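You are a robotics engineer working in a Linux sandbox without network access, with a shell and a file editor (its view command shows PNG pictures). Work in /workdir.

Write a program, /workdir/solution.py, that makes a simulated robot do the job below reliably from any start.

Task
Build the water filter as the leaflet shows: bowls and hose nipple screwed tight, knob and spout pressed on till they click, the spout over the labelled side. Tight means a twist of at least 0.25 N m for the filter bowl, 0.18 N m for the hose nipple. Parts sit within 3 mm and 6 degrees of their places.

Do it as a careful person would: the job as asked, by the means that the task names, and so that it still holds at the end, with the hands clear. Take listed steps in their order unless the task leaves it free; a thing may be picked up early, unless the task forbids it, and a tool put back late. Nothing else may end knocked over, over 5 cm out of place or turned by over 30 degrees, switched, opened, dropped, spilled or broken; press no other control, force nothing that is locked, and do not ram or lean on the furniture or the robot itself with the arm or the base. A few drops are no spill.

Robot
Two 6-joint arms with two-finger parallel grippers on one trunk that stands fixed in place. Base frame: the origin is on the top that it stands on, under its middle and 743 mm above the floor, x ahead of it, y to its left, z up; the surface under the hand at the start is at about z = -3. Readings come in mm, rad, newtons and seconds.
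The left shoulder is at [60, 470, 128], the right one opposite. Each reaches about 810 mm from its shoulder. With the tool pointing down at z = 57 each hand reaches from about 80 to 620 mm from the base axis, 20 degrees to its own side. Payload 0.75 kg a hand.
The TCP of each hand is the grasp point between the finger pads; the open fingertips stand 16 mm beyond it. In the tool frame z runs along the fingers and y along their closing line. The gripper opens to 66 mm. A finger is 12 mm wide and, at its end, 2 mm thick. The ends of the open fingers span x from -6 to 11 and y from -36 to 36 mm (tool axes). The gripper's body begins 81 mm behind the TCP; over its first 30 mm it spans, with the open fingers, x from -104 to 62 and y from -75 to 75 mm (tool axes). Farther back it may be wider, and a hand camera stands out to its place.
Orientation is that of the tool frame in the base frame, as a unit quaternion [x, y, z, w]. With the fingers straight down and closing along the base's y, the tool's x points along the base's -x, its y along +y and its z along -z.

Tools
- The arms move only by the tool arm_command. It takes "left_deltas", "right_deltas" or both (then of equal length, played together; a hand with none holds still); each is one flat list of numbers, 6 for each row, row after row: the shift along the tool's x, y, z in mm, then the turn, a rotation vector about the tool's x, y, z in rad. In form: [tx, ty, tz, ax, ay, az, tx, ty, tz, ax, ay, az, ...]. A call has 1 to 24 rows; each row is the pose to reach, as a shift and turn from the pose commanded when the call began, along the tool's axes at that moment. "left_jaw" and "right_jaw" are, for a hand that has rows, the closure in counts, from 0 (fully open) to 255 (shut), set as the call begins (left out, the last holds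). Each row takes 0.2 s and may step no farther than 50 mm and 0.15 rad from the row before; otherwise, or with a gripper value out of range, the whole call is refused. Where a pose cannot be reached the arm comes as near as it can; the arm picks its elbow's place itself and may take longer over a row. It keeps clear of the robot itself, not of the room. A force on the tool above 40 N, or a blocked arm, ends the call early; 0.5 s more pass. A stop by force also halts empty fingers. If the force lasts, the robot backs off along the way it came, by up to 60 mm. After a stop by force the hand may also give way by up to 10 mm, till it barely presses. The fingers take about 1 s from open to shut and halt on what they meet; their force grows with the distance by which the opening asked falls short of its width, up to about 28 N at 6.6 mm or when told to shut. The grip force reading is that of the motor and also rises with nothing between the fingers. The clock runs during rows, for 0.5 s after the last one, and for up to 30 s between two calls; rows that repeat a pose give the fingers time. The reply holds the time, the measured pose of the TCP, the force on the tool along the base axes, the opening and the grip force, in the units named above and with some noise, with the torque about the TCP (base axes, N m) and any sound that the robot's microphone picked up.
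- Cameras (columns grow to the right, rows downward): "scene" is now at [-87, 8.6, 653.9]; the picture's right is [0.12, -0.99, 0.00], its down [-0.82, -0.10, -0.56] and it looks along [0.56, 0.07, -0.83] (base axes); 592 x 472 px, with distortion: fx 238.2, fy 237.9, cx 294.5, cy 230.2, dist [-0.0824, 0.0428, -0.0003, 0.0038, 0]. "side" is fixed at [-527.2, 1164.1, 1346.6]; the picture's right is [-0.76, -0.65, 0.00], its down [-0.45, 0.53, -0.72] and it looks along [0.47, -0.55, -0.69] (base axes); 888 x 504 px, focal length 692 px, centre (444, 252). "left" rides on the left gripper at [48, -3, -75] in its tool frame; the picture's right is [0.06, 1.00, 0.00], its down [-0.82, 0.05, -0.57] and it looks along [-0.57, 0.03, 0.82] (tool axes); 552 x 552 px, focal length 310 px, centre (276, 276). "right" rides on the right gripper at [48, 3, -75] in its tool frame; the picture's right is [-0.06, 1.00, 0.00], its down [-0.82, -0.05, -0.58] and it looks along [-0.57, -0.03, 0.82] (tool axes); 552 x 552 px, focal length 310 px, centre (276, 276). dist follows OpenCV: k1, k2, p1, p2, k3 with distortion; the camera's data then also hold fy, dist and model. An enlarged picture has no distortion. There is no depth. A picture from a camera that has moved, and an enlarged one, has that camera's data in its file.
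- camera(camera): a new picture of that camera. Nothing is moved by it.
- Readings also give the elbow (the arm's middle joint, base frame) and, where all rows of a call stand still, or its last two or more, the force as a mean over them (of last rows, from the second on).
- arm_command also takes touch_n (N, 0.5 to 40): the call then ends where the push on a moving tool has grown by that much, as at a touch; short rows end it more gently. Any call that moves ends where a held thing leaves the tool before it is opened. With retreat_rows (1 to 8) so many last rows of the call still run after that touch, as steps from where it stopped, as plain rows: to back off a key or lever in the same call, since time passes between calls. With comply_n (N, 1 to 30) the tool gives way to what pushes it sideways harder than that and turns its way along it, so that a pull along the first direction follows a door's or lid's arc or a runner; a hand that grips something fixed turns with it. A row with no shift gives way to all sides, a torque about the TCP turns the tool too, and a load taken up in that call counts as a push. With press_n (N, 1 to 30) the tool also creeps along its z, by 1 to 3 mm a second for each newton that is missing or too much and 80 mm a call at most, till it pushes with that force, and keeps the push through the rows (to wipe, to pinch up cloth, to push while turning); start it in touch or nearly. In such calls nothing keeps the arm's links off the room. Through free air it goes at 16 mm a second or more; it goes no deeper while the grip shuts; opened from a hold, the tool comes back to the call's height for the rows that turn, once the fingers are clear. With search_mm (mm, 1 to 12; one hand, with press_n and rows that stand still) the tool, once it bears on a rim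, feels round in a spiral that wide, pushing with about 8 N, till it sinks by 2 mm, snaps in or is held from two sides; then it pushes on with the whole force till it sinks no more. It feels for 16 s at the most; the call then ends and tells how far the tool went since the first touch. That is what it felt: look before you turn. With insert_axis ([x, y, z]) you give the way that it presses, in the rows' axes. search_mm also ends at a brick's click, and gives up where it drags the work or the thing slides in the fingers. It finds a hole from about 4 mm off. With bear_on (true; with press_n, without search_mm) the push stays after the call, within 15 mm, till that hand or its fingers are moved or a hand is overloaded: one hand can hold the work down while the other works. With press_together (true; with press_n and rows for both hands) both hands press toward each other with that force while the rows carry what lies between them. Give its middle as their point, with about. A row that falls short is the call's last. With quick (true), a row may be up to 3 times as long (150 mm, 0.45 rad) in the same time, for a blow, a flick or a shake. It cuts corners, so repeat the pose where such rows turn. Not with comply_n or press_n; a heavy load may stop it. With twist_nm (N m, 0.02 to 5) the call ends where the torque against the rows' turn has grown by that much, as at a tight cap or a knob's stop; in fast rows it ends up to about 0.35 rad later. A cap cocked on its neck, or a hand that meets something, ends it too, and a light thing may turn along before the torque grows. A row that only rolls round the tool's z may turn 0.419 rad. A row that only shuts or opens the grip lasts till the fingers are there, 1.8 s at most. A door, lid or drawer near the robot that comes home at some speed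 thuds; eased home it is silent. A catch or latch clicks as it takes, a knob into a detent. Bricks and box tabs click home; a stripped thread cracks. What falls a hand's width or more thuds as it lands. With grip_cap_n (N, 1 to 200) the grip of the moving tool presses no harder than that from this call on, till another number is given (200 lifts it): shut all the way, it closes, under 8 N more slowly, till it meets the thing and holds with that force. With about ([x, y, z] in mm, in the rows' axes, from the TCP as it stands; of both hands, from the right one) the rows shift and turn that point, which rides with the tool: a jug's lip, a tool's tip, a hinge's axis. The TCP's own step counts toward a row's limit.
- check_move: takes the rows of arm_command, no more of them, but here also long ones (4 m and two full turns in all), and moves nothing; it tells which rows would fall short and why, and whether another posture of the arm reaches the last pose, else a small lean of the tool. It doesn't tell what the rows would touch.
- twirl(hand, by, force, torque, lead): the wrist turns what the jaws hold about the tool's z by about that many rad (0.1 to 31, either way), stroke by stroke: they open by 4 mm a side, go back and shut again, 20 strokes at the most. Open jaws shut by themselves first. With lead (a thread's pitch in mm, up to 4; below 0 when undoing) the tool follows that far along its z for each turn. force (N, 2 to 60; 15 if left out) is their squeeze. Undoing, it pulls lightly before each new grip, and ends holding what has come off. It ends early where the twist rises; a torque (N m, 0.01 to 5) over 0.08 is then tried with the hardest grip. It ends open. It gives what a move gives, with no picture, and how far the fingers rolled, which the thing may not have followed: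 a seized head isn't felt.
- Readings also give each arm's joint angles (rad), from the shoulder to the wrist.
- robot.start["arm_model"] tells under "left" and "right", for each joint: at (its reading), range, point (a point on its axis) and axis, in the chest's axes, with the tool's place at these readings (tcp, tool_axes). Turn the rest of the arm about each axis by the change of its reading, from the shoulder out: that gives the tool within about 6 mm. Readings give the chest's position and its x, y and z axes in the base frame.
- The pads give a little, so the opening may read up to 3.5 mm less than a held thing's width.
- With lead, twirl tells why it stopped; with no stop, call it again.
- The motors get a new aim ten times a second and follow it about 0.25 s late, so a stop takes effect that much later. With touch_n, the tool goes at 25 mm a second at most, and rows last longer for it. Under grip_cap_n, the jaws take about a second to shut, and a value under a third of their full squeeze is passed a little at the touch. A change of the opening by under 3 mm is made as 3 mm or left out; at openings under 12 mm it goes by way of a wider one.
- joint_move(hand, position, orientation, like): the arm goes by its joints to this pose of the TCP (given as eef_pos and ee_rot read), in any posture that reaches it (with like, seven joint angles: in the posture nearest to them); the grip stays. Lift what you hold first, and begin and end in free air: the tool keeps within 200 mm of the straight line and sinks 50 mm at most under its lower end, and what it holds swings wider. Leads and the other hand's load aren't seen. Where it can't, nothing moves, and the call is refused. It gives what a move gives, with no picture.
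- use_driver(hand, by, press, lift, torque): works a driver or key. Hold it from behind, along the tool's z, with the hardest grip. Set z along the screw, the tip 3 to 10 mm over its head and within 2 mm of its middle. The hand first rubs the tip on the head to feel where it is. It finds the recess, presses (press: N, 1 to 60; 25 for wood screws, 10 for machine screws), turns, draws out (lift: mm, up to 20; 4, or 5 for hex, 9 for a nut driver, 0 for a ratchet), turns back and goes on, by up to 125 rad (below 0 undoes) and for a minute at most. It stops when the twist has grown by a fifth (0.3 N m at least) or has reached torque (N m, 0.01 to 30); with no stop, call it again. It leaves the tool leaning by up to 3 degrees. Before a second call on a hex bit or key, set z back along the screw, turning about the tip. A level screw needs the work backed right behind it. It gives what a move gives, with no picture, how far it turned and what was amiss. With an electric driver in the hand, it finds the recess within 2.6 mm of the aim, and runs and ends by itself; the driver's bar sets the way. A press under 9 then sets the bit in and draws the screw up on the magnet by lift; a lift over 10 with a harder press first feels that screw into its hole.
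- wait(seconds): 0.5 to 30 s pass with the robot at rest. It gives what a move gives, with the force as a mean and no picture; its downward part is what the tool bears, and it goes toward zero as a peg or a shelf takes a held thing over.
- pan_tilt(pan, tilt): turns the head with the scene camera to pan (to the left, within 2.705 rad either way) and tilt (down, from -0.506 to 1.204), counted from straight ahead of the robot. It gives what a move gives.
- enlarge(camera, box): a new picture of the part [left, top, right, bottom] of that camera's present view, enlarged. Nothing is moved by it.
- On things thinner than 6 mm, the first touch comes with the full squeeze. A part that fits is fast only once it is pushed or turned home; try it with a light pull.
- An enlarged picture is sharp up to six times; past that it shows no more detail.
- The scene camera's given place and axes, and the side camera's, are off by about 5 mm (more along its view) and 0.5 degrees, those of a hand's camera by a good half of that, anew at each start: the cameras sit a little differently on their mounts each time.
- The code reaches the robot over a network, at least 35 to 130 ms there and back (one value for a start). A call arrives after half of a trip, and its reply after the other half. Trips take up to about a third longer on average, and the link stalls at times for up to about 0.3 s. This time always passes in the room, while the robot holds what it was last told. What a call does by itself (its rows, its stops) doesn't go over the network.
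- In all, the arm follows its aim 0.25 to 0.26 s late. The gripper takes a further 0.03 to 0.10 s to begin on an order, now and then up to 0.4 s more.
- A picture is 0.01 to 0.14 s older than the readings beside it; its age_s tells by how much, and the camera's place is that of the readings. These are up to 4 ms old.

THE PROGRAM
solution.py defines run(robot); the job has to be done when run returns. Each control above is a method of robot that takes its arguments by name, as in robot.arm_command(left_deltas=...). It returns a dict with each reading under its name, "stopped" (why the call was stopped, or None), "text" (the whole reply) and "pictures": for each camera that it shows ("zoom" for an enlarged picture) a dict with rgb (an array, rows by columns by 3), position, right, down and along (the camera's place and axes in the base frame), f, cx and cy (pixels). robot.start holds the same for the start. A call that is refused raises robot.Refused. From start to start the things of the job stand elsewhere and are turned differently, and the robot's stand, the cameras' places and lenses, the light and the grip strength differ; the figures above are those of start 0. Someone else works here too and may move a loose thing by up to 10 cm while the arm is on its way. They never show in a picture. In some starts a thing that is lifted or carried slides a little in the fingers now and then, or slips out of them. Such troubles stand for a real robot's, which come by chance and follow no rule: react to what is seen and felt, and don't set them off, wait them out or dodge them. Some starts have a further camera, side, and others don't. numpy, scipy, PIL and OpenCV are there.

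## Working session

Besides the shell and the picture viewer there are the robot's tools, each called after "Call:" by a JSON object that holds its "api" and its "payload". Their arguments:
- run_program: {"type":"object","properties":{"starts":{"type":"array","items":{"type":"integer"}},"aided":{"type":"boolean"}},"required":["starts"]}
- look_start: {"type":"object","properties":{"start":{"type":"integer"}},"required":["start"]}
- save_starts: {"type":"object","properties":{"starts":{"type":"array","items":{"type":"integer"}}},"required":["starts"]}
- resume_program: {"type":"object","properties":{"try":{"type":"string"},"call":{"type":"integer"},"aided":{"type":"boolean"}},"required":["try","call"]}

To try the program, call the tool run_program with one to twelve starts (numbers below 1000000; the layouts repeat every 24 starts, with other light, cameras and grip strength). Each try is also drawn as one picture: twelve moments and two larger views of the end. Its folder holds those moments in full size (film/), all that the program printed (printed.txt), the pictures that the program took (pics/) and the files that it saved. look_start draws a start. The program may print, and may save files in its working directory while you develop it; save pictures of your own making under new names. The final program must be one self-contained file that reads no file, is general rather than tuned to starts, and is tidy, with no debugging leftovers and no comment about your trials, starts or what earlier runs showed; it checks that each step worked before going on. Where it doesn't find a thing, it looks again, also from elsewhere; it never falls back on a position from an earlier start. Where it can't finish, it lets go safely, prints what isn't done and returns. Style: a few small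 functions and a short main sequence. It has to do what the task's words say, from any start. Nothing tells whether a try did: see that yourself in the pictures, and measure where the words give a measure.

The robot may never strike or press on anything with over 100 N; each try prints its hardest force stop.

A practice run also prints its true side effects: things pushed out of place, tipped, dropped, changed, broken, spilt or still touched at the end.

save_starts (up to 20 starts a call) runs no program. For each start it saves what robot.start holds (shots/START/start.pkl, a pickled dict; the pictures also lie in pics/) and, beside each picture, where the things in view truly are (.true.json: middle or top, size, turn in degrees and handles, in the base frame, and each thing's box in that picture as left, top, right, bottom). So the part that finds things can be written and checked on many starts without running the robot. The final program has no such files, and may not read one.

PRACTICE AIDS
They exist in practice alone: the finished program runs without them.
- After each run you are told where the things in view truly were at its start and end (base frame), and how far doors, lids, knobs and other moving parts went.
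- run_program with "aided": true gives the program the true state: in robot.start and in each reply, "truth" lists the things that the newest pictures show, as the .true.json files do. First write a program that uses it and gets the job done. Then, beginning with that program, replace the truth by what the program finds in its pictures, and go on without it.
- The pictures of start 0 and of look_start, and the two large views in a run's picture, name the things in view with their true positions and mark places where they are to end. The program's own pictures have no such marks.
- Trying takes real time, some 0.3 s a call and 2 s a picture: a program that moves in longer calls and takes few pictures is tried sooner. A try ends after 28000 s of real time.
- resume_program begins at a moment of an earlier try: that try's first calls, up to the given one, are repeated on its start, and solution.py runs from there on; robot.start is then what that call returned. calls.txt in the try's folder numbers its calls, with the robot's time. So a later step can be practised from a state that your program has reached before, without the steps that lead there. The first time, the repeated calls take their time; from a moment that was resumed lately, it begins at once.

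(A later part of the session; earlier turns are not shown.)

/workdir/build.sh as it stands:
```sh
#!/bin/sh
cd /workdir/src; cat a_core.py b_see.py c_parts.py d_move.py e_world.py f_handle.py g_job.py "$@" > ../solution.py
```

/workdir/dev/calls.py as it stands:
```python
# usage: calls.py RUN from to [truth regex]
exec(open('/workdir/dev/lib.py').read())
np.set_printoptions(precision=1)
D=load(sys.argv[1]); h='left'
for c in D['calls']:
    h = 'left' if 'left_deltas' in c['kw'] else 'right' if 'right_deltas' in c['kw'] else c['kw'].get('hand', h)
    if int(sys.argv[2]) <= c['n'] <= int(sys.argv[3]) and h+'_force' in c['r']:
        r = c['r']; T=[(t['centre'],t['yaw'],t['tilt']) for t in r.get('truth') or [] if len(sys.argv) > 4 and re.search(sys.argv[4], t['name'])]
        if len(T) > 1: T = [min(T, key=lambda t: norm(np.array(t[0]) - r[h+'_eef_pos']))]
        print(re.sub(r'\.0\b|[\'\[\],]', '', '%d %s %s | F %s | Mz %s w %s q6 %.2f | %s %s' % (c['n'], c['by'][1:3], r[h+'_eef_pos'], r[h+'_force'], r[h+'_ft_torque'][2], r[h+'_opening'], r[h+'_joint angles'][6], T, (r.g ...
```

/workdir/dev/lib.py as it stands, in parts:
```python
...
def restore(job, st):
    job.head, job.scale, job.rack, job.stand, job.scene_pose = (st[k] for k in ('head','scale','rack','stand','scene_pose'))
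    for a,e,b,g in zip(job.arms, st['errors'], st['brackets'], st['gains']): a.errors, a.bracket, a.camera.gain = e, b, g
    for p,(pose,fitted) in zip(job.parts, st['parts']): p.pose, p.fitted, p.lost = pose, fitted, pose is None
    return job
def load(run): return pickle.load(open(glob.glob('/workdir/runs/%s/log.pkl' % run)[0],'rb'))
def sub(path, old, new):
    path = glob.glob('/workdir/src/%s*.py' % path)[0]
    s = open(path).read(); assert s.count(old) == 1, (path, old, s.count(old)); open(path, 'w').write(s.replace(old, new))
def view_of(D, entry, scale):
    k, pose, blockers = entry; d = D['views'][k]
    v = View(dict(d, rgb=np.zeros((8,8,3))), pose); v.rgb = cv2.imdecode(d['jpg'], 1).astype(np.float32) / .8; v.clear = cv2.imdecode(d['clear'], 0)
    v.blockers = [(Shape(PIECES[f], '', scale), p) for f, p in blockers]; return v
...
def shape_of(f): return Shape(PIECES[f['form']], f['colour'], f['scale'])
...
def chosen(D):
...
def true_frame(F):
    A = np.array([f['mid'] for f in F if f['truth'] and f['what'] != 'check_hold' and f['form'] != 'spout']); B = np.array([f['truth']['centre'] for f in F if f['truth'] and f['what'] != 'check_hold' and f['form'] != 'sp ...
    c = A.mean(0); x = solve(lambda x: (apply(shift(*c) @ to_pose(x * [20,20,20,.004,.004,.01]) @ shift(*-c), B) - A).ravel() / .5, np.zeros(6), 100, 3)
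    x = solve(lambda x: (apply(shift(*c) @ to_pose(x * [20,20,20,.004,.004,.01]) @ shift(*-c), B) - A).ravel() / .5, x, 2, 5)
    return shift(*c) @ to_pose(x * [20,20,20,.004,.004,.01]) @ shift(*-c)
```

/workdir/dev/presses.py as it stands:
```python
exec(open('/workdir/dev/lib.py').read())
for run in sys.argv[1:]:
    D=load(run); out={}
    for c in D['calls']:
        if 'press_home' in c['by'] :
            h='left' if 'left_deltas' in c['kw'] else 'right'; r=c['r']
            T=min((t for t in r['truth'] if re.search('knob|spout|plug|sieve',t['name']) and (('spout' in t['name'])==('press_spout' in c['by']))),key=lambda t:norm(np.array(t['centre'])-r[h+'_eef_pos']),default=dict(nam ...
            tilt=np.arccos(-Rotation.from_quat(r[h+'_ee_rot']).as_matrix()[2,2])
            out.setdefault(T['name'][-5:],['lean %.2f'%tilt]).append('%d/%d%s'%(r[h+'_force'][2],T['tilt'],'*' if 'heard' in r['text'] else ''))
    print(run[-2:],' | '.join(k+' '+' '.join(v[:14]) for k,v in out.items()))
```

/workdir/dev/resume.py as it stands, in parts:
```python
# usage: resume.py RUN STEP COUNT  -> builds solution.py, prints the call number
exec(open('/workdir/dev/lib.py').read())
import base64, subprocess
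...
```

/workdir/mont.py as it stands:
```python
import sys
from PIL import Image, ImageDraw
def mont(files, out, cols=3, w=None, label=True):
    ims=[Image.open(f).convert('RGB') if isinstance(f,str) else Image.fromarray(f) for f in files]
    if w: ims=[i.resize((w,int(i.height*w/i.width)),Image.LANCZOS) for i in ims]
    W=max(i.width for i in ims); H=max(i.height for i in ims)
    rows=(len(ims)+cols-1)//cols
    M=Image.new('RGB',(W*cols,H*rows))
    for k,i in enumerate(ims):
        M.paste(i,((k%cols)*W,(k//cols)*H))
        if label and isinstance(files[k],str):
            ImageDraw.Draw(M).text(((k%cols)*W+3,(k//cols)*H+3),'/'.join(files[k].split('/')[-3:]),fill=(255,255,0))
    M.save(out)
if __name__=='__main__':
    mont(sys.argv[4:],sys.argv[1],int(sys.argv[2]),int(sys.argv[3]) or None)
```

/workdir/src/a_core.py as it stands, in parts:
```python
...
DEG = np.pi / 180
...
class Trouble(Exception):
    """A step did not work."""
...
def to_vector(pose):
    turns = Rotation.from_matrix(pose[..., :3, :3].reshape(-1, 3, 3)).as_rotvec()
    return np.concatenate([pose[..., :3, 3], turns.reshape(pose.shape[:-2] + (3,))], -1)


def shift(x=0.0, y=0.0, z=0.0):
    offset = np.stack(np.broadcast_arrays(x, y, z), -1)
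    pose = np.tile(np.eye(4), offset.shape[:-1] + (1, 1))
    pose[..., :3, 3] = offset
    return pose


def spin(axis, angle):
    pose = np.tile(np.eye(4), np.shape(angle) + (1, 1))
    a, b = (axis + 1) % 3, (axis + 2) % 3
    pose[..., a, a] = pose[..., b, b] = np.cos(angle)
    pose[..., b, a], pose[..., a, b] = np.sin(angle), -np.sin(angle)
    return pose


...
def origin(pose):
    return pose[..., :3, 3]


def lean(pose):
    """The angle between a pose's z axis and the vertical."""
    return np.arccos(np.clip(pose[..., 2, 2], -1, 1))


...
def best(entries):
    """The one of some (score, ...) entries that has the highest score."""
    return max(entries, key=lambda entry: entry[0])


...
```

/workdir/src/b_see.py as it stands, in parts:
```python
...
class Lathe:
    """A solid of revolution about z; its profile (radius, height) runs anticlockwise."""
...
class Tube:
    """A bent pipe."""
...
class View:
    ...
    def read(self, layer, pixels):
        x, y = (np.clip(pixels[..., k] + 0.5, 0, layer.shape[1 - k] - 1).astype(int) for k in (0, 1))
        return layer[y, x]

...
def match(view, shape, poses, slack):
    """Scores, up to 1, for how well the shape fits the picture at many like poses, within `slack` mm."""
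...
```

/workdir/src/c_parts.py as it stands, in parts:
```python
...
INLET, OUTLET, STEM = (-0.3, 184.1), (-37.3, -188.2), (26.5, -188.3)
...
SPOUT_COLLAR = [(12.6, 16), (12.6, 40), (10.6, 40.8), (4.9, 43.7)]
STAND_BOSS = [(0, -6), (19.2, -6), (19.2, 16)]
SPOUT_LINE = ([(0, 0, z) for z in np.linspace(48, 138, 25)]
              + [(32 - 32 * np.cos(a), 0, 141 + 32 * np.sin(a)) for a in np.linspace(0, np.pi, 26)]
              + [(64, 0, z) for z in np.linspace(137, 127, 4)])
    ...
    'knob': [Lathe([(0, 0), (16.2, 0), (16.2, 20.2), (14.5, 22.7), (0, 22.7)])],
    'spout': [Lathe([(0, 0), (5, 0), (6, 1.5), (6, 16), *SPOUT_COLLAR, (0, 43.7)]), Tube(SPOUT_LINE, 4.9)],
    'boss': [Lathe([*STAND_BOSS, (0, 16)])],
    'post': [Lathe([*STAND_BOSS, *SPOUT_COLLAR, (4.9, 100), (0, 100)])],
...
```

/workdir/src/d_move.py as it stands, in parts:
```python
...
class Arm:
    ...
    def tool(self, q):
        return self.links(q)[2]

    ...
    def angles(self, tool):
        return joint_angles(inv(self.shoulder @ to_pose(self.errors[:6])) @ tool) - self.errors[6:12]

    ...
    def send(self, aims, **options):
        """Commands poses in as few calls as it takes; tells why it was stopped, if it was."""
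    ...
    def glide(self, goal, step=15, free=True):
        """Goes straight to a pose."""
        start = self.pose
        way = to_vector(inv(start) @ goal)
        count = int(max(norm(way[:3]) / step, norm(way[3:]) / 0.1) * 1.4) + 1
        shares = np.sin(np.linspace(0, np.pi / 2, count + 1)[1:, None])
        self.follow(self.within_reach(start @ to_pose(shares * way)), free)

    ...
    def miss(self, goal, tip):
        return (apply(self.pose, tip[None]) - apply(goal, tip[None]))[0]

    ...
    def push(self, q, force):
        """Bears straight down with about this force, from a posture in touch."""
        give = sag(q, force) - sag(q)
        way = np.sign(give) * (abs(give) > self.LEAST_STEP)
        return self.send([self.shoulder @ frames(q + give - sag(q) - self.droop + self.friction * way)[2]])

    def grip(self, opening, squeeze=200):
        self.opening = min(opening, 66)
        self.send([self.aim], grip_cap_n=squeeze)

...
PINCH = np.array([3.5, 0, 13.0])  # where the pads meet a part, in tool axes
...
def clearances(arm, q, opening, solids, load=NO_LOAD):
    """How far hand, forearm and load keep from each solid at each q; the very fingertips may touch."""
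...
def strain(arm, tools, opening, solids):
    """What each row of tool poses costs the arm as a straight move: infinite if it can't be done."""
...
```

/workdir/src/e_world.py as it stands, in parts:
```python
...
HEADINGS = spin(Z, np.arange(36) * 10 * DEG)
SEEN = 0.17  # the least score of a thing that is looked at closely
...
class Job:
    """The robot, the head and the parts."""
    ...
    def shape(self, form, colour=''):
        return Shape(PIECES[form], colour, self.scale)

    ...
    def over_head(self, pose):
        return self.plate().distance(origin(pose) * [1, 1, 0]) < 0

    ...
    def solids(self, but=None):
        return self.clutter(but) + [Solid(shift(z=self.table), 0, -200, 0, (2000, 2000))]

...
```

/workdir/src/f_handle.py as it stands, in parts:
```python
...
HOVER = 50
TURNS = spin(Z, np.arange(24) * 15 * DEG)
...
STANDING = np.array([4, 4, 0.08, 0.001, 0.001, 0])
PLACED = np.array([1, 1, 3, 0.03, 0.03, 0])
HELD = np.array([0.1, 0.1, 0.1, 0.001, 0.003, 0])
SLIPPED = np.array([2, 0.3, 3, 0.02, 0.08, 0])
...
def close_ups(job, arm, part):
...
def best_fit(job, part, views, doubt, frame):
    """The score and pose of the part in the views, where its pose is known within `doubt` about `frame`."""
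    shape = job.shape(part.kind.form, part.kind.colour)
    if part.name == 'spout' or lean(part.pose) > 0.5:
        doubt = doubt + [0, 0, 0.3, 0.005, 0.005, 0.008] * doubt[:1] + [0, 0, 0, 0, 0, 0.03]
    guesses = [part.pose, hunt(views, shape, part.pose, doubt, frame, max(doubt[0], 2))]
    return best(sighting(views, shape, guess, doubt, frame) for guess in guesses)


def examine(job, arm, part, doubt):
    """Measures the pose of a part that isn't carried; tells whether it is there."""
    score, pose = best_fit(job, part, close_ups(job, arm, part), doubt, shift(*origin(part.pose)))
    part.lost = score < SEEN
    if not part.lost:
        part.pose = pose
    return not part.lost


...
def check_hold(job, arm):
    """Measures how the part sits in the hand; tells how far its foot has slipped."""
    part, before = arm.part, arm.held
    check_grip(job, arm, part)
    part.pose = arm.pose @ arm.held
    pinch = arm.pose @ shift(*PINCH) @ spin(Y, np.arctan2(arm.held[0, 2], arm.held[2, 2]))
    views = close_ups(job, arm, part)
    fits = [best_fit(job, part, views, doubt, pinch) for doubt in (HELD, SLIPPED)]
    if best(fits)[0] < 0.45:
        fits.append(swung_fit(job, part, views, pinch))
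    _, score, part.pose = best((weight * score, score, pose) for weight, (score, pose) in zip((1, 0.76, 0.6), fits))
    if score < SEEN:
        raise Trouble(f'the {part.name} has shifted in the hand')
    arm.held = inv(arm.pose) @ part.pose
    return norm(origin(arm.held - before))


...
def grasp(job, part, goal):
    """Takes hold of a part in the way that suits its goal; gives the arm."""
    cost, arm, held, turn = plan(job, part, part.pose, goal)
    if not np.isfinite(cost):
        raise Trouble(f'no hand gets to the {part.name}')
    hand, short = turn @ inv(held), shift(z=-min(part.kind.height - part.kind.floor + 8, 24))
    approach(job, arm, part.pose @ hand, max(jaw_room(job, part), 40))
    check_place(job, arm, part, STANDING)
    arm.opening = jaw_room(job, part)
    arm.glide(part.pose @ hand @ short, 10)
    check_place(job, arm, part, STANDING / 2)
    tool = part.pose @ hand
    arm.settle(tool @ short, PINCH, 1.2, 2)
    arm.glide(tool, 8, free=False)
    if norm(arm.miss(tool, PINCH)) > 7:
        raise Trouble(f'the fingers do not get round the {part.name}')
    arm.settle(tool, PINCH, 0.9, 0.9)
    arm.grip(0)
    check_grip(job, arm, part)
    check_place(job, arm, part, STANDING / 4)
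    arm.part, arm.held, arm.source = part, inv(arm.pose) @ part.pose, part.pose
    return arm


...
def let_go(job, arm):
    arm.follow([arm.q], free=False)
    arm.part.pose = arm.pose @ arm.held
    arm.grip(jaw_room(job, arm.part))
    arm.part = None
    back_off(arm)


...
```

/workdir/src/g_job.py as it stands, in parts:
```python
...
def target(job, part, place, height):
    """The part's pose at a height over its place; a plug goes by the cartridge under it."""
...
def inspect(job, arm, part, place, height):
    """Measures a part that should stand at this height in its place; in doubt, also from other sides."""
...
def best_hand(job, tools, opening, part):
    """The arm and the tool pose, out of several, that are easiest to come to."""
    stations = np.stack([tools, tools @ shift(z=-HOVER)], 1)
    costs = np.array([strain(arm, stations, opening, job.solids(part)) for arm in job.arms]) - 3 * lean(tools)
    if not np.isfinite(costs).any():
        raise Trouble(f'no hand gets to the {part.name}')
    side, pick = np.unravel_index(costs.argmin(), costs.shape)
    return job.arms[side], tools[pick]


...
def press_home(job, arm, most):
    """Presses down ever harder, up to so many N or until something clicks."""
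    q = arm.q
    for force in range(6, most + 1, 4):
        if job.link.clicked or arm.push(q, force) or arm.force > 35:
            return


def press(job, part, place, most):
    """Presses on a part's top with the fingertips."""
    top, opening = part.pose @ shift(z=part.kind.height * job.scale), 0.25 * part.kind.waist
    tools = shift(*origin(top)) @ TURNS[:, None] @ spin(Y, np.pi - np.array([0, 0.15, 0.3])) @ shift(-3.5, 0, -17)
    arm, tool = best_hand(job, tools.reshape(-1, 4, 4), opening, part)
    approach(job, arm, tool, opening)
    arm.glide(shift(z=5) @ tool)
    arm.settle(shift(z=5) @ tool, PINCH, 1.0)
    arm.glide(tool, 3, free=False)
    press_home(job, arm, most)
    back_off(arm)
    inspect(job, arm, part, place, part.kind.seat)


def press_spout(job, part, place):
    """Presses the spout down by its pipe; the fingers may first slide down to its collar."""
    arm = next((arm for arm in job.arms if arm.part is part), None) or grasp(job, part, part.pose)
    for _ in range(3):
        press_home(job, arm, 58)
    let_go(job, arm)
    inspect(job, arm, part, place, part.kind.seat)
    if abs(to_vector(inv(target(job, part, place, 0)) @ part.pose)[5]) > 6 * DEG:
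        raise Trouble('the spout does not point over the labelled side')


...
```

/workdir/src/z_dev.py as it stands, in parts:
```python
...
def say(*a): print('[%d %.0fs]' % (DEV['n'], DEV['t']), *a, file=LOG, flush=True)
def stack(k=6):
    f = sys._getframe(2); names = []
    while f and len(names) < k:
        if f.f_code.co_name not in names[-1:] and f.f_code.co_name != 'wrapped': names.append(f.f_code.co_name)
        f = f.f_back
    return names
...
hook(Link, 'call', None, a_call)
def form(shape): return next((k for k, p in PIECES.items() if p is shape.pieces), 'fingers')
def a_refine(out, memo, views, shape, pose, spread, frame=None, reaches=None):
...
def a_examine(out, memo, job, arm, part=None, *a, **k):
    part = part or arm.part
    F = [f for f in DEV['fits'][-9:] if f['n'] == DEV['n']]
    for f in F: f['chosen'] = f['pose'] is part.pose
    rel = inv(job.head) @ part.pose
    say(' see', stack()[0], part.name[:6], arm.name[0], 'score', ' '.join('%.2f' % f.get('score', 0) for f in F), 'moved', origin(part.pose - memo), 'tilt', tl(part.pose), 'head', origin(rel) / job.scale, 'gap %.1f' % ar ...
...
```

```bash
cd /workdir && cat > tmp/ed.py <<'EOF'
exec(open('dev/lib.py').read())
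sub('g_', '''    """Presses down ever harder, up to so many N or until something clicks."""
    q = arm.q
    for force in range(6, most + 1, 4):
        if job.link.clicked or arm.push(q, force) or arm.force > 35:
            return
''', '''    """Presses straight down ever harder, up to so many N or until something clicks."""
    start = arm.pose
    for force in range(6, most + 1, 4):
        against_drift = shift(*-np.clip(1.5 * arm.miss(start, PINCH)[:2], -4, 4))
        if job.link.clicked or arm.push(arm.angles(against_drift @ start), force) or arm.force > 35:
            return
''')
sub('g_', '''    """Presses on a part's top with the fingertips."""
    top, opening = part.pose @ shift(z=part.kind.height * job.scale), 0.25 * part.kind.waist
    tools = shift(*origin(top)) @ TURNS[:, None] @ spin(Y, np.pi - np.array([0, 0.15, 0.3])) @ shift(-3.5, 0, -17)
''', '''    """Presses on the middle of a part's top with the fingertips, or with their corners if the hand has to lean."""
    top, opening = part.pose @ shift(z=part.kind.height * job.scale), 0.4 * part.kind.waist
    tips = spin(Y, np.pi - np.array([0, 0.15, 0.3])) @ shift([-3.5, -7.5, -8], 0, -17)
    tools = shift(*origin(top)) @ TURNS[:, None] @ tips
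''')
sub('g_', '''    """Presses the spout down by its pipe; the fingers may first slide down to its collar."""
    arm = next((arm for arm in job.arms if arm.part is part), None) or grasp(job, part, part.pose)
    for _ in range(3):
        press_home(job, arm, 58)
    let_go(job, arm)
    inspect(job, arm, part, place, part.kind.seat)
    if abs(to_vector(inv(target(job, part, place, 0)) @ part.pose)[5]) > 6 * DEG:
        raise Trouble('the spout does not point over the labelled side')
''', '''    """Turns the spout over the labelled side and presses it down; the fingers may first slide to its collar."""
    def askew(pose):
        return to_vector(inv(target(job, part, place, 0)) @ pose)[5]

    arm = next((arm for arm in job.arms if arm.part is part), None) or grasp(job, part, part.pose)
    pose = arm.pose @ arm.held
    if abs(askew(pose)) > 2 * DEG:
        arm.glide(pose @ spin(Z, -askew(pose)) @ inv(arm.held), free=False)
    for _ in range(3):
        press_home(job, arm, 58)
    let_go(job, arm)
    inspect(job, arm, part, place, part.kind.seat)
    if abs(askew(part.pose)) > 5 * DEG:
        raise Trouble('the spout does not point over the labelled side')
''')
sub('c_', '''    'boss': [''', '''    'arc': [Tube(SPOUT_LINE[25:], 4.9)],
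    'boss': [''')
sub('f_', '''        doubt = doubt + [0, 0, 0.3, 0.005, 0.005, 0.008] * doubt[:1] + [0, 0, 0, 0, 0, 0.03]
''', '''        doubt = doubt + [0, 0, 0.3, 0.005, 0.005, 0.02 if lean(part.pose) > 0.5 else 0.001] * doubt[:1]
''')
sub('f_', '''def examine(job, arm, part, doubt):
    """Measures the pose of a part that isn't carried; tells whether it is there."""
    score, pose = best_fit(job, part, close_ups(job, arm, part), doubt, shift(*origin(part.pose)))
    part.lost = score < SEEN
    if not part.lost:
        part.pose = pose
    return not part.lost
''', '''def adopt_pose(job, part, pose, views):
    """Takes a fitted pose for the part's; over the head, the spout's heading goes by its arc alone."""
    part.pose = pose
    if part.name == 'spout' and job.over_head(pose):
        turns, arc = np.arange(-45, 45.1, 0.5) * DEG, job.shape('arc')
        scores = [match(views[-1], arc, turned[None], 0.7)[0] for turned in pose @ spin(Z, turns)]
        part.pose = pose @ spin(Z, turns[np.argmax(scores - np.minimum(0.3 * abs(turns), 0.08))])


def examine(job, arm, part, doubt):
    """Measures the pose of a part that isn't carried; tells whether it is there."""
    views = close_ups(job, arm, part)
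    score, pose = best_fit(job, part, views, doubt, shift(*origin(part.pose)))
    part.lost = score < SEEN
    if not part.lost:
        adopt_pose(job, part, pose, views)
    return not part.lost
''')
sub('f_', '''    _, score, part.pose = best((weight * score, score, pose) for weight, (score, pose) in zip((1, 0.76, 0.6), fits))
    if score < SEEN:
        raise Trouble(f'the {part.name} has shifted in the hand')
''', '''    _, score, pose = best((weight * score, score, pose) for weight, (score, pose) in zip((1, 0.76, 0.6), fits))
    if score < SEEN:
        raise Trouble(f'the {part.name} has shifted in the hand')
    adopt_pose(job, part, pose, views)
''')
sub('f_', '''    if norm(arm.miss(tool, PINCH)) > 7:''', '''    if arm.miss(tool, PINCH) @ tool[:3, 2] < -7:''')
EOF
python tmp/ed.py && sed -i "s/for f in F: f\['chosen'\] = f\['pose'\] is part.pose/for f in F: f['chosen'] = bool((origin(f['pose']) == origin(part.pose)).all()); f['pose'] = part.pose if f['chosen'] else f['pose']/" src/z_dev.py && ./build.sh && python dev/lint.py && cat dev/resume.py && cat > dev/t_yaw.py <<'EOF'
exec(open('/workdir/dev/lib.py').read())
w=lambda a:(a+180)%360-180
for run in sys.argv[1:]:
    D=load(run); F=chosen(D); T=true_frame(F); dy=np.arctan2(T[1,0],T[0,0])/DEG; out=[]
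    job=restore(Job(FakeRobot),D['state']); part=job.parts[-1]
    for f in F:
        if f['form']=='spout' and f['truth'] and f['what'] in('inspect','check_hold'):
            V=[view_of(D,e,f['scale']) for e in f['views']]; V[0].least=.35; S=shape_of(f); p0=f['first']['start']
            err=lambda p:w(np.arctan2(p[1,0],p[0,0])/DEG+90-f['truth']['yaw']-dy)
            s='%s'%f['what'][-4:]
            for off in (0,-7,7,25):
                part.pose=p0@spin(Z,(off-err(p0))*DEG)
                if f['what']=='inspect': sc,pose=best_fit(job,part,V,PLACED,f['first']['frame'])
                else: _,sc,pose=best((k*sc,sc,pose) for k,(sc,pose) in zip((1,.76),[best_fit(job,part,V,d,f['first']['frame']) for d in (HELD,SLIPPED)]))
                adopt_pose(job,part,pose,V); s+=' %+.1f(%.2f)'%(err(part.pose),sc)
            out.append(s)
    print(run[-2:],' | '.join(out),flush=True)
EOF
python dev/t_yaw.py $(cd runs; ls -d 022_* 021_start4[8] 021_start5[01256])
```

```text
unused {'X', '_'}
unused methods []
1809 lines; longer than 120: [334, 700, 1018, 1150, 1176, 1289, 1565]
# usage: resume.py RUN STEP COUNT  -> builds solution.py, prints the call number
exec(open('/workdir/dev/lib.py').read())
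import base64, subprocess
D = load(sys.argv[1]); st = next(s for s in D['states'] if sum(f for _, f in s['parts']) == int(sys.argv[2])); st['count'] = int(sys.argv[3])
subprocess.run(['/workdir/build.sh', *sys.argv[4:], 'z_dev.py'])
s = open('/workdir/solution.py').read().replace('RESUME = None', 'RESUME = %r' % base64.b64encode(pickle.dumps(st)))
open('/workdir/solution.py', 'w').write(s); print('call', st['n'])
48 hold +0.5(0.35) +1.5(0.33) +2.5(0.31) +2.5(0.25) | pect +1.0(0.41) -6.1(0.37) +1.0(0.33) +3.2(0.32)
50 hold -0.3(0.38) -2.4(0.36) +7.4(0.32) +9.5(0.21) | pect -0.0(0.45) -2.0(0.40) -2.0(0.35) -2.0(0.35)
51 hold +0.5(0.35) -5.4(0.39) +3.0(0.30) -5.0(0.28) | pect +1.0(0.40) +0.5(0.37) +1.1(0.39) +1.0(0.35)
52 hold +0.3(0.36) +2.0(0.26) +3.0(0.23) +1.5(0.22) | pect +0.6(0.47) +0.5(0.42) +3.2(0.39) +0.5(0.29)
55 hold +0.0(0.35) +0.0(0.34) +2.5(0.31) -1.0(0.31) | pect +0.7(0.48) +0.5(0.41) +2.2(0.41) +0.4(0.34)
56 hold +0.0(0.42) +1.5(0.33) +2.4(0.43) +0.0(0.32) | pect +0.4(0.43) +0.9(0.42) +7.6(0.37) +1.0(0.39)
53 hold +2.5(0.30) +2.0(0.32) +3.0(0.34) +2.0(0.29) | pect +0.6(0.43) +1.0(0.39) +7.6(0.36) +0.5(0.37)
54 
73 hold +0.0(0.39) +1.5(0.32) +3.5(0.33) +1.0(0.28) | pect +0.1(0.43) -0.5(0.42) +3.4(0.38) -0.5(0.38)
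77 hold +0.3(0.43) +1.0(0.36) +0.6(0.39) +2.0(0.28) | pect +1.0(0.43) +0.5(0.36) +7.1(0.40) +1.7(0.36) | pect +1.1(0.43) +0.5(0.37) +7.0(0.32) +0.9(0.30)
78 hold +1.0(0.34) +2.5(0.34) +4.0(0.32) +2.5(0.25) | pect +0.5(0.45) -0.4(0.38) +1.0(0.39) +1.0(0.34)
79 hold -0.0(0.37) +0.0(0.33) +2.0(0.30) +1.0(0.31) | pect +1.1(0.49) +1.9(0.42) +1.0(0.39) +1.0(0.32)
80 hold +0.6(0.47) +0.1(0.45) +4.5(0.32) +3.5(0.28) | pect +0.5(0.47) +0.0(0.42) +1.0(0.41) -1.1(0.41)
81 hold -1.5(0.33) -2.0(0.33) -2.0(0.25) -1.5(0.21) | pect -0.1(0.41) -2.0(0.35) +7.4(0.35) -2.0(0.29)
82 hold +2.0(0.39) +2.0(0.41) +1.5(0.36) +1.0(0.35) | pect +0.7(0.49) +0.6(0.43) +1.0(0.41) +0.9(0.37)
83 hold +0.5(0.35) -7.5(0.35) +0.0(0.35) +1.0(0.31) | hold -1.0(0.37) -2.0(0.33) -1.5(0.37) -1.0(0.31) | pect +0.1(0.43) -1.5(0.34) +1.0(0.35) +1.1(0.31)
```

```bash
cd /workdir && cat > tmp/ed.py <<'EOF'
exec(open('dev/lib.py').read())
sub('c_', '''    'spout': [Lathe([(0, 0), (5, 0), (6, 1.5), (6, 16), *SPOUT_COLLAR, (0, 43.7)]), Tube(SPOUT_LINE, 4.9)],
''', '''    'spout': [SPOUT_FOOT, Tube(SPOUT_LINE, 4.9)],
    'riser': [SPOUT_FOOT, Tube(SPOUT_LINE[:28], 4.9)],
''')
sub('c_', '''STAND_BOSS = ''', '''SPOUT_FOOT = Lathe([(0, 0), (5, 0), (6, 1.5), (6, 16), *SPOUT_COLLAR, (0, 43.7)])
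STAND_BOSS = ''')
sub('f_', '''    shape = job.shape(part.kind.form, part.kind.colour)
    if part.name == 'spout' or lean(part.pose) > 0.5:
        doubt = doubt + [0, 0, 0.3, 0.005, 0.005, 0.02 if lean(part.pose) > 0.5 else 0.001] * doubt[:1]
''', '''    shape = job.shape(part.kind.form, part.kind.colour)
    if lean(part.pose) > 0.5:
        doubt = doubt + [0, 0, 0.3, 0.005, 0.005, 0.02] * doubt[:1]
    elif part.name == 'spout':
        shape, doubt = job.shape('riser'), doubt + [0, 0, 0.3, 0.005, 0.005, 0] * doubt[:1]
''')
sub('f_', 'np.minimum(0.3 * abs(turns), 0.08)', 'np.minimum(0.25 * abs(turns), 0.08)')
EOF
python tmp/ed.py; sed -i "s/def form(shape): return next((k for k, p in PIECES.items() if p is shape.pieces), 'fingers')/def form(shape): return next((k for k, p in PIECES.items() if p is shape.pieces), 'fingers').replace('riser', 'spout')/" src/z_dev.py
python dev/t_yaw.py $(cd runs; ls -d 022_* 021_start4[8] 021_start5[01256]) & cat > dev/t_riser.py <<'EOF'
exec(open('/workdir/dev/lib.py').read())
for run in sys.argv[1:]:
    D=load(run); F=chosen(D); out=[]
    job=restore(Job(FakeRobot),D['state']); part=job.parts[-1]
    for f in F:
        if f['form']=='spout' and f['what']=='grasp':
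            V=[view_of(D,e,f['scale']) for e in f['views']]; V[0].least=.35; part.pose=f['first']['start']
            sc,pose=best_fit(job,part,V,STANDING*f['first']['spread'][0]/4,f['first']['frame'])
            out.append('%.2f/%.2f d%.1f t%.1f/%.1f/%d'%(sc,f['score'],norm(origin((pose-f['pose'])@shift(z=50))),lean(pose)/DEG,lean(f['pose'])/DEG,f['truth']['tilt']))
    print(run[-2:],' | '.join(out),flush=True)
EOF
python dev/t_riser.py $(cd runs; ls -d 022_* ) > tmp/o2.txt; wait; cat tmp/o2.txt
```

```text
48 hold +0.5(0.33) +0.5(0.35) +0.5(0.38) -0.0(0.42) | pect +1.0(0.42) +0.5(0.38) +1.0(0.38) +0.5(0.38)
50 hold -2.0(0.31) -2.5(0.38) -2.0(0.40) -2.0(0.32) | pect -2.0(0.44) -2.0(0.42) -2.0(0.42) -2.0(0.42)
51 hold +2.0(0.33) -6.0(0.33) +2.5(0.30) -5.0(0.31) | pect +1.0(0.40) +0.5(0.43) +1.0(0.40) +1.0(0.42)
52 hold -0.5(0.35) -0.5(0.37) +0.0(0.36) +0.0(0.35) | pect +0.5(0.47) +0.5(0.47) +0.5(0.47) +0.5(0.48)
55 hold +0.0(0.34) +0.5(0.37) +0.5(0.38) +0.5(0.36) | pect +0.5(0.46) +0.5(0.44) +1.0(0.44) +1.0(0.44)
56 hold +1.5(0.41) -1.0(0.37) -0.5(0.40) -0.5(0.35) | pect -2.5(0.43) +0.5(0.44) -2.5(0.45) +1.0(0.45)
53 hold +2.5(0.38) +2.5(0.34) +0.5(0.42) +2.5(0.35) | pect +0.5(0.45) +0.5(0.44) +1.0(0.43) +1.0(0.45)
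54 
73 hold +0.5(0.33) +1.0(0.34) +2.0(0.33) +0.5(0.33) | pect -0.5(0.45) -0.5(0.46) -0.5(0.44) -0.5(0.46)
77 hold +1.0(0.37) +1.5(0.39) +1.5(0.39) +2.5(0.36) | pect +0.5(0.46) -11.0(0.42) +8.0(0.45) -10.5(0.46) | pect +1.5(0.42) +1.0(0.43) +1.0(0.41) +1.0(0.42)
78 hold +2.5(0.34) +0.5(0.33) +3.0(0.35) +2.5(0.32) | pect +1.0(0.45) +1.0(0.45) +1.5(0.43) +1.0(0.46)
79 hold +0.0(0.36) +1.5(0.36) +1.0(0.38) +0.5(0.39) | pect +1.0(0.48) +1.0(0.46) +1.0(0.47) +1.0(0.46)
80 hold +1.0(0.40) +0.5(0.45) +0.5(0.47) +0.5(0.47) | pect -2.5(0.48) -3.0(0.50) -2.5(0.48) -3.0(0.48)
81 hold -2.0(0.28) -1.5(0.29) -1.0(0.30) -1.5(0.31) | pect -2.5(0.43) -2.5(0.39) -2.0(0.39) -2.5(0.39)
82 hold +2.5(0.37) +2.5(0.39) +0.5(0.38) +0.5(0.41) | pect +0.5(0.49) +0.5(0.47) +0.5(0.49) +0.5(0.47)
83 hold +0.5(0.35) -6.5(0.37) +0.5(0.39) +0.5(0.39) | hold -3.0(0.35) -3.0(0.34) -1.0(0.39) -1.0(0.40) | pect +1.0(0.36) +1.0(0.38) +1.5(0.40) +1.5(0.39)
53 0.35/0.39 d0.5 t2.3/2.4/2 | 0.35/0.40 d0.2 t2.4/2.5/2 | 0.26/0.27 d0.3 t2.3/1.3/1
54 
73 0.40/0.37 d0.1 t2.3/2.1/2 | 0.42/0.39 d0.5 t2.0/1.9/2 | 0.38/0.34 d1.6 t1.3/1.1/1
77 0.36/0.40 d3.1 t6.7/2.4/2 | 0.39/0.41 d0.3 t2.9/2.4/2 | 0.36/0.43 d1.1 t2.4/1.3/1 | 0.41/0.46 d1.1 t1.9/0.1/0 | 0.42/0.44 d0.1 t0.2/0.4/0 | 0.39/0.42 d0.1 t0.3/0.2/0
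78 0.41/0.44 d1.0 t3.2/2.4/2 | 0.40/0.45 d1.1 t2.5/2.3/2 | 0.37/0.37 d0.8 t2.6/2.5/2
79 0.45/0.52 d1.1 t5.3/2.2/2 | 0.47/0.52 d0.2 t2.2/2.1/2 | 0.42/0.45 d0.5 t2.4/1.8/2
80 0.42/0.47 d1.2 t5.4/1.9/2 | 0.45/0.46 d0.5 t3.9/2.0/2 | 0.43/0.39 d0.7 t1.5/1.1/1
81 0.44/0.43 d1.3 t1.7/1.9/2 | 0.49/0.43 d0.4 t1.9/2.0/2 | 0.46/0.41 d0.6 t1.2/1.5/1
82 0.44/0.53 d0.2 t2.7/2.4/2 | 0.44/0.50 d0.7 t2.1/2.1/2 | 0.35/0.42 d0.5 t1.9/1.9/2
83 0.36/0.44 d2.3 t6.9/1.9/2 | 0.37/0.42 d0.2 t2.1/2.0/2 | 0.41/0.44 d0.3 t1.7/1.1/1
```

```bash
cd /workdir && cat > tmp/ed.py <<'EOF'
exec(open('dev/lib.py').read())
def bus(p,a,b): sub(p,b,a)
bus('c_', '''    'spout': [Lathe([(0, 0), (5, 0), (6, 1.5), (6, 16), *SPOUT_COLLAR, (0, 43.7)]), Tube(SPOUT_LINE, 4.9)],
''', '''    'spout': [SPOUT_FOOT, Tube(SPOUT_LINE, 4.9)],
    'riser': [SPOUT_FOOT, Tube(SPOUT_LINE[:28], 4.9)],
''')
bus('c_', '''STAND_BOSS = ''', '''SPOUT_FOOT = Lathe([(0, 0), (5, 0), (6, 1.5), (6, 16), *SPOUT_COLLAR, (0, 43.7)])
STAND_BOSS = ''')
bus('f_', '''    shape = job.shape(part.kind.form, part.kind.colour)
    if part.name == 'spout' or lean(part.pose) > 0.5:
        doubt = doubt + [0, 0, 0.3, 0.005, 0.005, 0.02 if lean(part.pose) > 0.5 else 0.001] * doubt[:1]
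''', '''    shape = job.shape(part.kind.form, part.kind.colour)
    if lean(part.pose) > 0.5:
        doubt = doubt + [0, 0, 0.3, 0.005, 0.005, 0.02] * doubt[:1]
    elif part.name == 'spout':
        shape, doubt = job.shape('riser'), doubt + [0, 0, 0.3, 0.005, 0.005, 0] * doubt[:1]
''')
EOF
python tmp/ed.py; python dev/resume.py 022_start54 14 2; sed -n '744,750p' runs/022_start54/calls.txt | cut -c1-150
```

```text
call 746
744 1066.1 s enlarge
745 1066.5 s enlarge
746 1066.6 s enlarge
747 1072.3 s arm_command
748 1075.9 s arm_command
749 1075.9 s enlarge
750 1077.8 s arm_command
```

Call:
{"api": "resume_program", "payload": {"try": "022_start54", "call": 746, "aided": true}}

```text
start 54: the program ran to its end; ended at 1178 s after 99 calls; force stops 0; side effects: none; picture: runs/023_start54/film.png
truly, at the start (base frame, mm): rubber seal middle [269.0, 526.0, 12.0], turned -121.0 degrees; sediment cartridge middle [414.0, 328.0, 43.0], turned -99.0 degrees; end plug middle [160.0, -139.0, 6.0], turned -92.0 degrees; rubber seal middle [233.0, 465.0, 12.0], turned -121.0 degrees; carbon cartridge middle [473.0, 444.0, 43.0], turned -92.0 degrees; end plug middle [166.0, -77.0, 6.0], turned -64.0 degrees; rubber seal middle [196.0, 405.0, 12.0], turned -121.0 degrees; clay cartridge middle [418.0, 265.0, 43.0], turned -92.0 degrees; end plug middle [378.0, -71.0, 6.0], turned -126.0 degrees; inlet sieve middle [382.0, 413.0, 7.0], turned -65.0 degrees; filter bowl middle [447.0, 48.0, 63.0], turned -88.0 degrees; filter bowl middle [476.0, -43.0, 63.0], turned -90.0 degrees; filter bowl middle [480.0, -135.0, 63.0], turned -111.0 degrees; hose nipple middle [355.0, 474.0, 16.0], turned -105.0 degrees; filter tap knob middle [222.0, -201.0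, 5.0], turned -100.0 degrees; filter spout middle [208.0, -292.0, 96.0], turned -100.0 degrees
truly, at the end (base frame, mm): rubber seal middle [300.0, 223.0, 31.0], turned 37.0 degrees; sediment cartridge middle [301.0, 223.0, 79.0], turned -104.0 degrees; end plug middle [294.0, 131.0, 132.0], turned -52.0 degrees; rubber seal middle [295.0, 130.0, 31.0], turned -140.0 degrees; carbon cartridge middle [294.0, 131.0, 79.0], turned -127.0 degrees; end plug middle [302.0, 223.0, 132.0], turned -23.0 degrees; rubber seal middle [287.0, 37.0, 31.0], turned -140.0 degrees; clay cartridge middle [286.0, 37.0, 79.0], turned -131.0 degrees; end plug middle [286.0, 37.0, 131.0], turned -41.0 degrees; inlet sieve middle [307.0, 301.0, 49.0], turned -72.0 degrees; filter bowl middle [301.0, 224.0, 103.0], turned -47.0 degrees; filter bowl middle [293.0, 131.0, 103.0], turned -80.0 degrees; filter bowl middle [286.0, 37.0, 103.0], turned -55.0 degrees; hose nipple middle [307.0, 301.0, 63.0], turned -41.0 degrees; filter tap knob middle [304.0, -46.0, 49.0], turned 165.0 degrees; filter spout middle [218.0, -39.0, 114.0], turned -95.0 degrees
The filter is built.
real 164 s, cpu 11, 162 MB
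```

```bash
cd /workdir && python dev/presses.py 023_start54; ./lg 023_start54 'push|see' 130 | head -12
```

```text
54  knob lean 0.30 8/1 10/1 12/1 16/2 17/5 20/6 20/5 25/5* | spout lean 0.75 7/0 8/0 11/0 14/0 18/0 19/0 20/0*
[753 1077s] see check_place knob r score 0.59 0.62 moved [-1.9 0.3 0.1] tilt [0.1 -0.3] head [-49.3 -360.7 -39.2] gap 48.0
[755 1079s] see check_place knob r score 0.63 0.63 moved [0.8 -0.3 -0.1] tilt [0.1 -0.3] head [-48.4 -360.9 -39.3] gap 48.0
[760 1084s] see check_place knob r score 0.66 0.68 moved [0.2 0. 0.1] tilt [0.1 -0.3] head [-48.2 -360.9 -39.2] gap 28.5
[764 1091s] see put knob r score 0.66 0.75 0.77 0.77 moved [0.3 0.1 0.1] tilt [-0.3 0.9] head [24.4 -187.9 36.9] gap 28.5
[784 1109s] see inspect knob r score 0.64 0.63 moved [0.5 0.1 0.7] tilt [-1.7 -0.5] head [27. -188.2 10.9] gap 47.7
[789 1120s] push 6 [-0.8 -0.4 -1.1] F [2.5, 4.9, 8.1]
[790 1120s] push 10 [-1.8 -1. -1.4] F [1.4, 2.9, 10.1]
[791 1121s] push 14 [-1.5 -1.1 -1.4] F [0.2, 2.1, 12.8]
[792 1122s] push 18 [-1.5 -1.5 -1.6] F [3.2, 5.7, 16.6]
[793 1123s] push 22 [-1.6 -2.4 -1.7] F [0.1, 3.4, 17.5]
[794 1124s] push 26 [-1.9 -3.4 -2.6] F [2.1, 2.6, 20.6]
[795 1124s] push 30 [-2. -3.4 -2.7] F [0.1, 1.1, 20.4]
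```

```bash
cd /workdir && cat > tmp/t.py <<'EOF'
exec(open('/workdir/dev/lib.py').read())
for run in sys.argv[1:]:
    D=load(run); job=restore(Job(FakeRobot),D['states'][14]); part=job.parts[-2]; part.pose=target(job,part,STEM,10.2)
    top, opening = part.pose @ shift(z=part.kind.height * job.scale), 0.4 * part.kind.waist
    tips = spin(Y, np.pi - np.array([0, 0.15, 0.3])) @ shift([-3.5, -7.5, -8], 0, -17)
    tools = (shift(*origin(top)) @ TURNS[:, None] @ tips).reshape(-1,4,4)
    stations = np.stack([tools, tools @ shift(z=-HOVER)], 1)
    costs = np.array([strain(arm, stations, opening, job.solids(part)) for arm in job.arms]).reshape(2,24,3)
    a,t=np.unravel_index(costs[...,0].argmin(),(2,24)); arm=job.arms[a]
    room=clearances(arm,arm.angles(stations[3*t]),opening,job.solids(part)).min(0)
    print(run[-2:],'%.2f'%job.scale,costs.min((0,1)),a,t,np.sort(room)[:3])
EOF
python tmp/t.py $(cd runs; ls -d 022_* 021_start56)
```

```text
56 0.90 [1.18 1.67 0.07] 1 22 [ 9.09 15.11 22.89]
53 0.91 [0.5  2.19 0.03] 1 22 [11.26 15.17 22.72]
54 0.93 [2.35 1.92 0.  ] 1 22 [ 6.65 15.37 19.88]
73 0.96 [0.42 3.39 0.11] 1 22 [11.49 15.61 23.57]
77 0.91 [0.68 2.65 0.02] 1 22 [10.55 15.18 21.25]
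78 0.93 [2.48 1.63 0.  ] 1 21 [ 6.47 15.36 27.85]
79 0.94 [0.26 2.32 0.01] 1 22 [12.68 15.47 24.43]
80 0.90 [0.97 1.53 0.07] 0 22 [ 9.61 15.1  22.57]
81 0.92 [0.95 1.12 0.24] 1 17 [10.64 15.25 23.7 ]
82 0.99 [0.7  1.74 0.01] 1 22 [10.46 15.92 23.61]
83 0.91 [1.14 1.64 0.09] 0 22 [ 8.83 15.24 25.82]
```

```bash
cd /workdir && cat > tmp/ed.py <<'EOF'
exec(open('dev/lib.py').read())
sub('g_', "shift([-3.5, -7.5, -8], 0, -17)", "shift([-3.5, -9.5, -11], 0, -17)")
sub('g_', "tools = shift(*origin(top)) @ TURNS[:, None] @ tips", "tools = shift(*origin(top)) @ HEADINGS[:, None] @ tips")
sub('g_', "- 3 * lean(tools)", "- 10 * lean(tools)")
EOF
python tmp/ed.py; sed -i 's/TURNS/HEADINGS/; s/2,24/2,36/g' tmp/t.py; python tmp/t.py 022_start54 022_start78 022_start83 022_start80
```

```text
54 0.93 [0.92 1.92 0.  ] 1 32 [ 9.77 15.37 25.06]
78 0.93 [0.82 1.63 0.  ] 1 32 [10.09 15.36 24.71]
83 0.91 [0.44 2.01 0.06] 0 25 [11.11 15.24 23.13]
80 0.90 [0.81 1.79 0.03] 0 25 [10.15 15.1  22.61]
```

```bash
cd /workdir && grep -H "left the tool" runs/0{17,18,19,20,21,22}_*/log.txt 2>/dev/null | grep -v "roll\|tighten" | cut -c1-170; grep -H "thud" runs/*/log.txt | cut -c1-150 | head; python - <<'EOF'
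exec(open('dev/lib.py').read())
D=load('022_start53')
for c in D['calls']:
    if c['n'] in (356,): print(c['r']['text'][:300]); print(np.array(c['kw']['left_deltas']).reshape(-1,6))
EOF
```

```text
runs/019_start0/log.txt:[741 967s] NEWS ['follow', 'nudge', 'settle', 'screw'] stopped in row 1 (left hand): the held thing left the tool; the commanded pose is now the m
runs/019_start0/log.txt:[741 967s] TROUBLE the left arm was stopped: stopped in row 1 (left hand): the held thing left the tool; the commanded pose is now the measured on
runs/019_start29/log.txt:[316 443s] NEWS ['follow', 'glide', 'move', 'bring'] stopped in row 5 (left hand): the held thing left the tool; the commanded pose is now the me
runs/019_start29/log.txt:[316 443s] TROUBLE the left arm was stopped: stopped in row 5 (left hand): the held thing left the tool; the commanded pose is now the measured o
runs/022_start53/log.txt:[356 528s] NEWS ['follow', 'glide', 'lift', 'move'] stopped in row 6 (left hand): the held thing left the tool; the commanded pose is now the mea
runs/022_start53/log.txt:[356 528s] TROUBLE the left arm was stopped: stopped in row 6 (left hand): the held thing left the tool; the commanded pose is now the measured o
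t: 528.2
left_eef_pos: [422.4, 490.8, 130.7]
left_ee_rot: [0.01, 0.996, 0.009, 0.088]
left_force: [-2.1, -0.1, -1.7]
left_ft_torque: [-0.05, -0.1, -0.01]
left_opening: 0.0
left_gripper_force: 16.6
left_joint angles: [-0.054, -0.045, 0.0, 1.967, -0.007, 1.044, -0.072]
left_elbow: [105.9, 472.0, 430.0
[[ -9.18   0.63 -16.89   0.    -0.02  -0.  ]
 [-10.65   1.38 -26.6   -0.    -0.02  -0.  ]
 [-11.87   1.1  -34.31   0.    -0.02  -0.  ]
 [-12.63   1.23 -39.26   0.    -0.02  -0.  ]
 [-12.9    1.28 -40.97   0.    -0.02  -0.  ]
 [-12.9    1.28 -40.97   0.    -0.02  -0.  ]]
```

```bash
cd /workdir && ./lg 019_start29 . 170 | grep -v settle | grep -B5 -A3 "316 443s\] NEWS"; for r in 020_start29 022_start53 022_start77; do ./lg $r 'take.*cart' 170; done; python dev/calls.py 019_start29 312 317 cartr | cut -c1-170; python - <<'EOF'
exec(open('dev/lib.py').read())
for run in ('022_start53','022_start77','022_start54','022_start73','022_start80','022_start82'):
    D=load(run)
    print(run,[c['r'][h+'_gripper_force'] for c in D['calls'] for h in ('left','right') if 'lift' in c['by'] and h+'_deltas' in c['kw']])
EOF
```

```text
[306 429s] === STEP 7 clay cartridge
[306 429s] take clay cartridge left [412.6 283.1 -3.5] tilt 0.15
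[308 434s] see grasp clay c l score 0.82 0.83 moved [0.4 -0.3 -0.3] tilt [0. 0.1] head [159.5 127.2 -39.6] gap 58.5
[310 436s] see grasp clay c l score 0.82 0.83 moved [-0.3 -0.3 -0.1] tilt [0. 0.2] head [159.2 126.9 -39.7] gap 58.5
[315 441s] see grasp clay c l score 0.59 0.64 moved [-0.1 -0.3 -0. ] tilt [-0. 0.1] head [159.1 126.6 -39.8] gap 39.1
[316 443s] NEWS ['follow', 'glide', 'move', 'bring'] stopped in row 5 (left hand): the held thing left the tool;
[316 443s] TROUBLE the left arm was stopped: stopped in row 5 (left hand): the held thing left the tool;
[327 447s] take clay cartridge left [408. 280.3 -3.5] tilt 0.15
[329 459s] see grasp clay c l score 0.82 0.83 moved [-0.1 -0.4 -0.2] tilt [0.1 0.1] head [153.8 124. -39.5] gap 58.5
[316 481s] take sediment cartridge left [402.1 411.4 -4. ] lean 0 cost 0.1 tilt 0.15
[346 514s] take carbon cartridge left [419.2 493.6 -4. ] lean 0 cost 0.1 tilt 0.15
[369 533s] take carbon cartridge left [421.3 613. 17.7] lean 90 cost 2.1 tilt -0.60
[407 608s] take clay cartridge left [405.3 277.5 -4. ] lean 0 cost 0.1 tilt 0.15
[314 490s] take sediment cartridge left [414.4 407.1 -3.6] lean 0 cost 0.1 tilt 0.15
[345 525s] take carbon cartridge left [431.8 489. -3.6] lean 0 cost 0.1 tilt 0.15
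[378 562s] take clay cartridge left [416.5 273. -3.6] lean 0 cost 0.1 tilt 0.15
312 follow nudge 409.1 271.5 94.7 | F 7.8 -5.1 -0.2 | Mz 0.14 w 58.5 q6 -0.02 | (408 276 45 -70 0) 
313 follow nudge 408.5 271.9 95 | F 8.1 -4.1 -0.4 | Mz -0.11 w 58.5 q6 -0.02 | (408 276 45 -70 0) 
314 grip grasp 407.5 272.2 95 | F 7.5 -4.6 -0.5 | Mz 0.03 w 39.1 q6 -0.02 | (408 275 45 -70 1) 
316 follow glide 406.7 272.4 128.7 | F 3.6 -1.3 0.3 | Mz 0.03 w 0 q6 -0.02 | (403 273 45 -73 0) row 5 (left hand): the held thing left the tool; the comman
317 grip recover 406.8 273.2 128.7 | F 1.6 0.2 -0.2 | Mz 0 w 10.1 q6 -0.02 | (403 273 45 -73 0) 
022_start53 [27.8, 28.3, 27.7, 27.7, 28.4, 27.6, 16.6, 28.3, 28.2, 27.8, 28.5, 28.6, 28.0, 27.7, 27.8, 28.3, 28.1]
022_start77 [25.0, 25.2, 24.9, 25.1, 25.2, 24.8, 25.3, 25.0, 25.2, 24.8, 24.8, 25.0, 24.8, 24.8, 24.7, 24.6]
022_start54 [26.6, 26.2, 26.7, 27.4, 26.9, 26.4, 27.6, 26.4, 27.0, 26.9, 26.8, 27.0, 26.4, 27.3, 26.7]
022_start73 [32.6, 32.9, 33.2, 33.2, 32.9, 32.6, 32.7, 32.9, 33.2, 33.2, 33.0, 33.2, 32.8, 33.2, 32.9, 32.7]
022_start80 [32.0, 31.9, 31.9, 31.7, 31.6, 31.5, 31.8, 31.9, 31.8, 32.0, 32.1, 31.5, 32.2, 32.1, 31.6, 31.5]
022_start82 [29.7, 29.8, 30.0, 30.2, 30.1, 30.1, 30.3, 29.4, 30.5, 29.8, 29.8, 29.7, 29.7, 29.7, 30.3, 30.2, 30.1]grep: /workdir/runs/020_start29/log.txt: No such file or directory
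```

```bash
cd /workdir && cat build.sh && cat > src/z_drop.py <<'EOF'

# ---- development only: lets parts fall on purpose, to practise picking them up again
_lift, DICE = lift, []
ODDS = dict(sieve=.6, nipple=.5, seal=.3, cartridge=.2, plug=.35, bowl=.25, knob=.5, spout=.8)
def lift(job, arm):
    _lift(job, arm)
    if not DICE: DICE.append(np.random.default_rng(int(abs(job.head[1, 3]) * 1000)))
    if job.setbacks == 0 and DICE[0].random() < ODDS[arm.part.kind.form]:
        way = DICE[0].normal(size=2); way *= DICE[0].uniform(0, 14) / norm(way)
        say('DROP', arm.part.name, way)
        aim = arm.aim
        arm.opening = min(arm.gap + 9, 66)
        arm.send([shift(*way) @ aim, shift(*-way) @ aim, aim])
        arm.grip(0)
        raise Trouble('dropped on purpose: ' + arm.part.name)
_persist = persist
def persist(job, step, *a):
    ok = _persist(job, step, *a)
    if not ok: say('FAILED', a); print('FAILED', a[:1])
    return ok or bool(a) and 'cartridge' not in a[0]
EOF
./build.sh z_dev.py z_drop.py && python -c "import solution" && rm -f log.txt
```

```text
#!/bin/sh
cd /workdir/src; cat a_core.py b_see.py c_parts.py d_move.py e_world.py f_handle.py g_job.py "$@" > ../solution.py
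```

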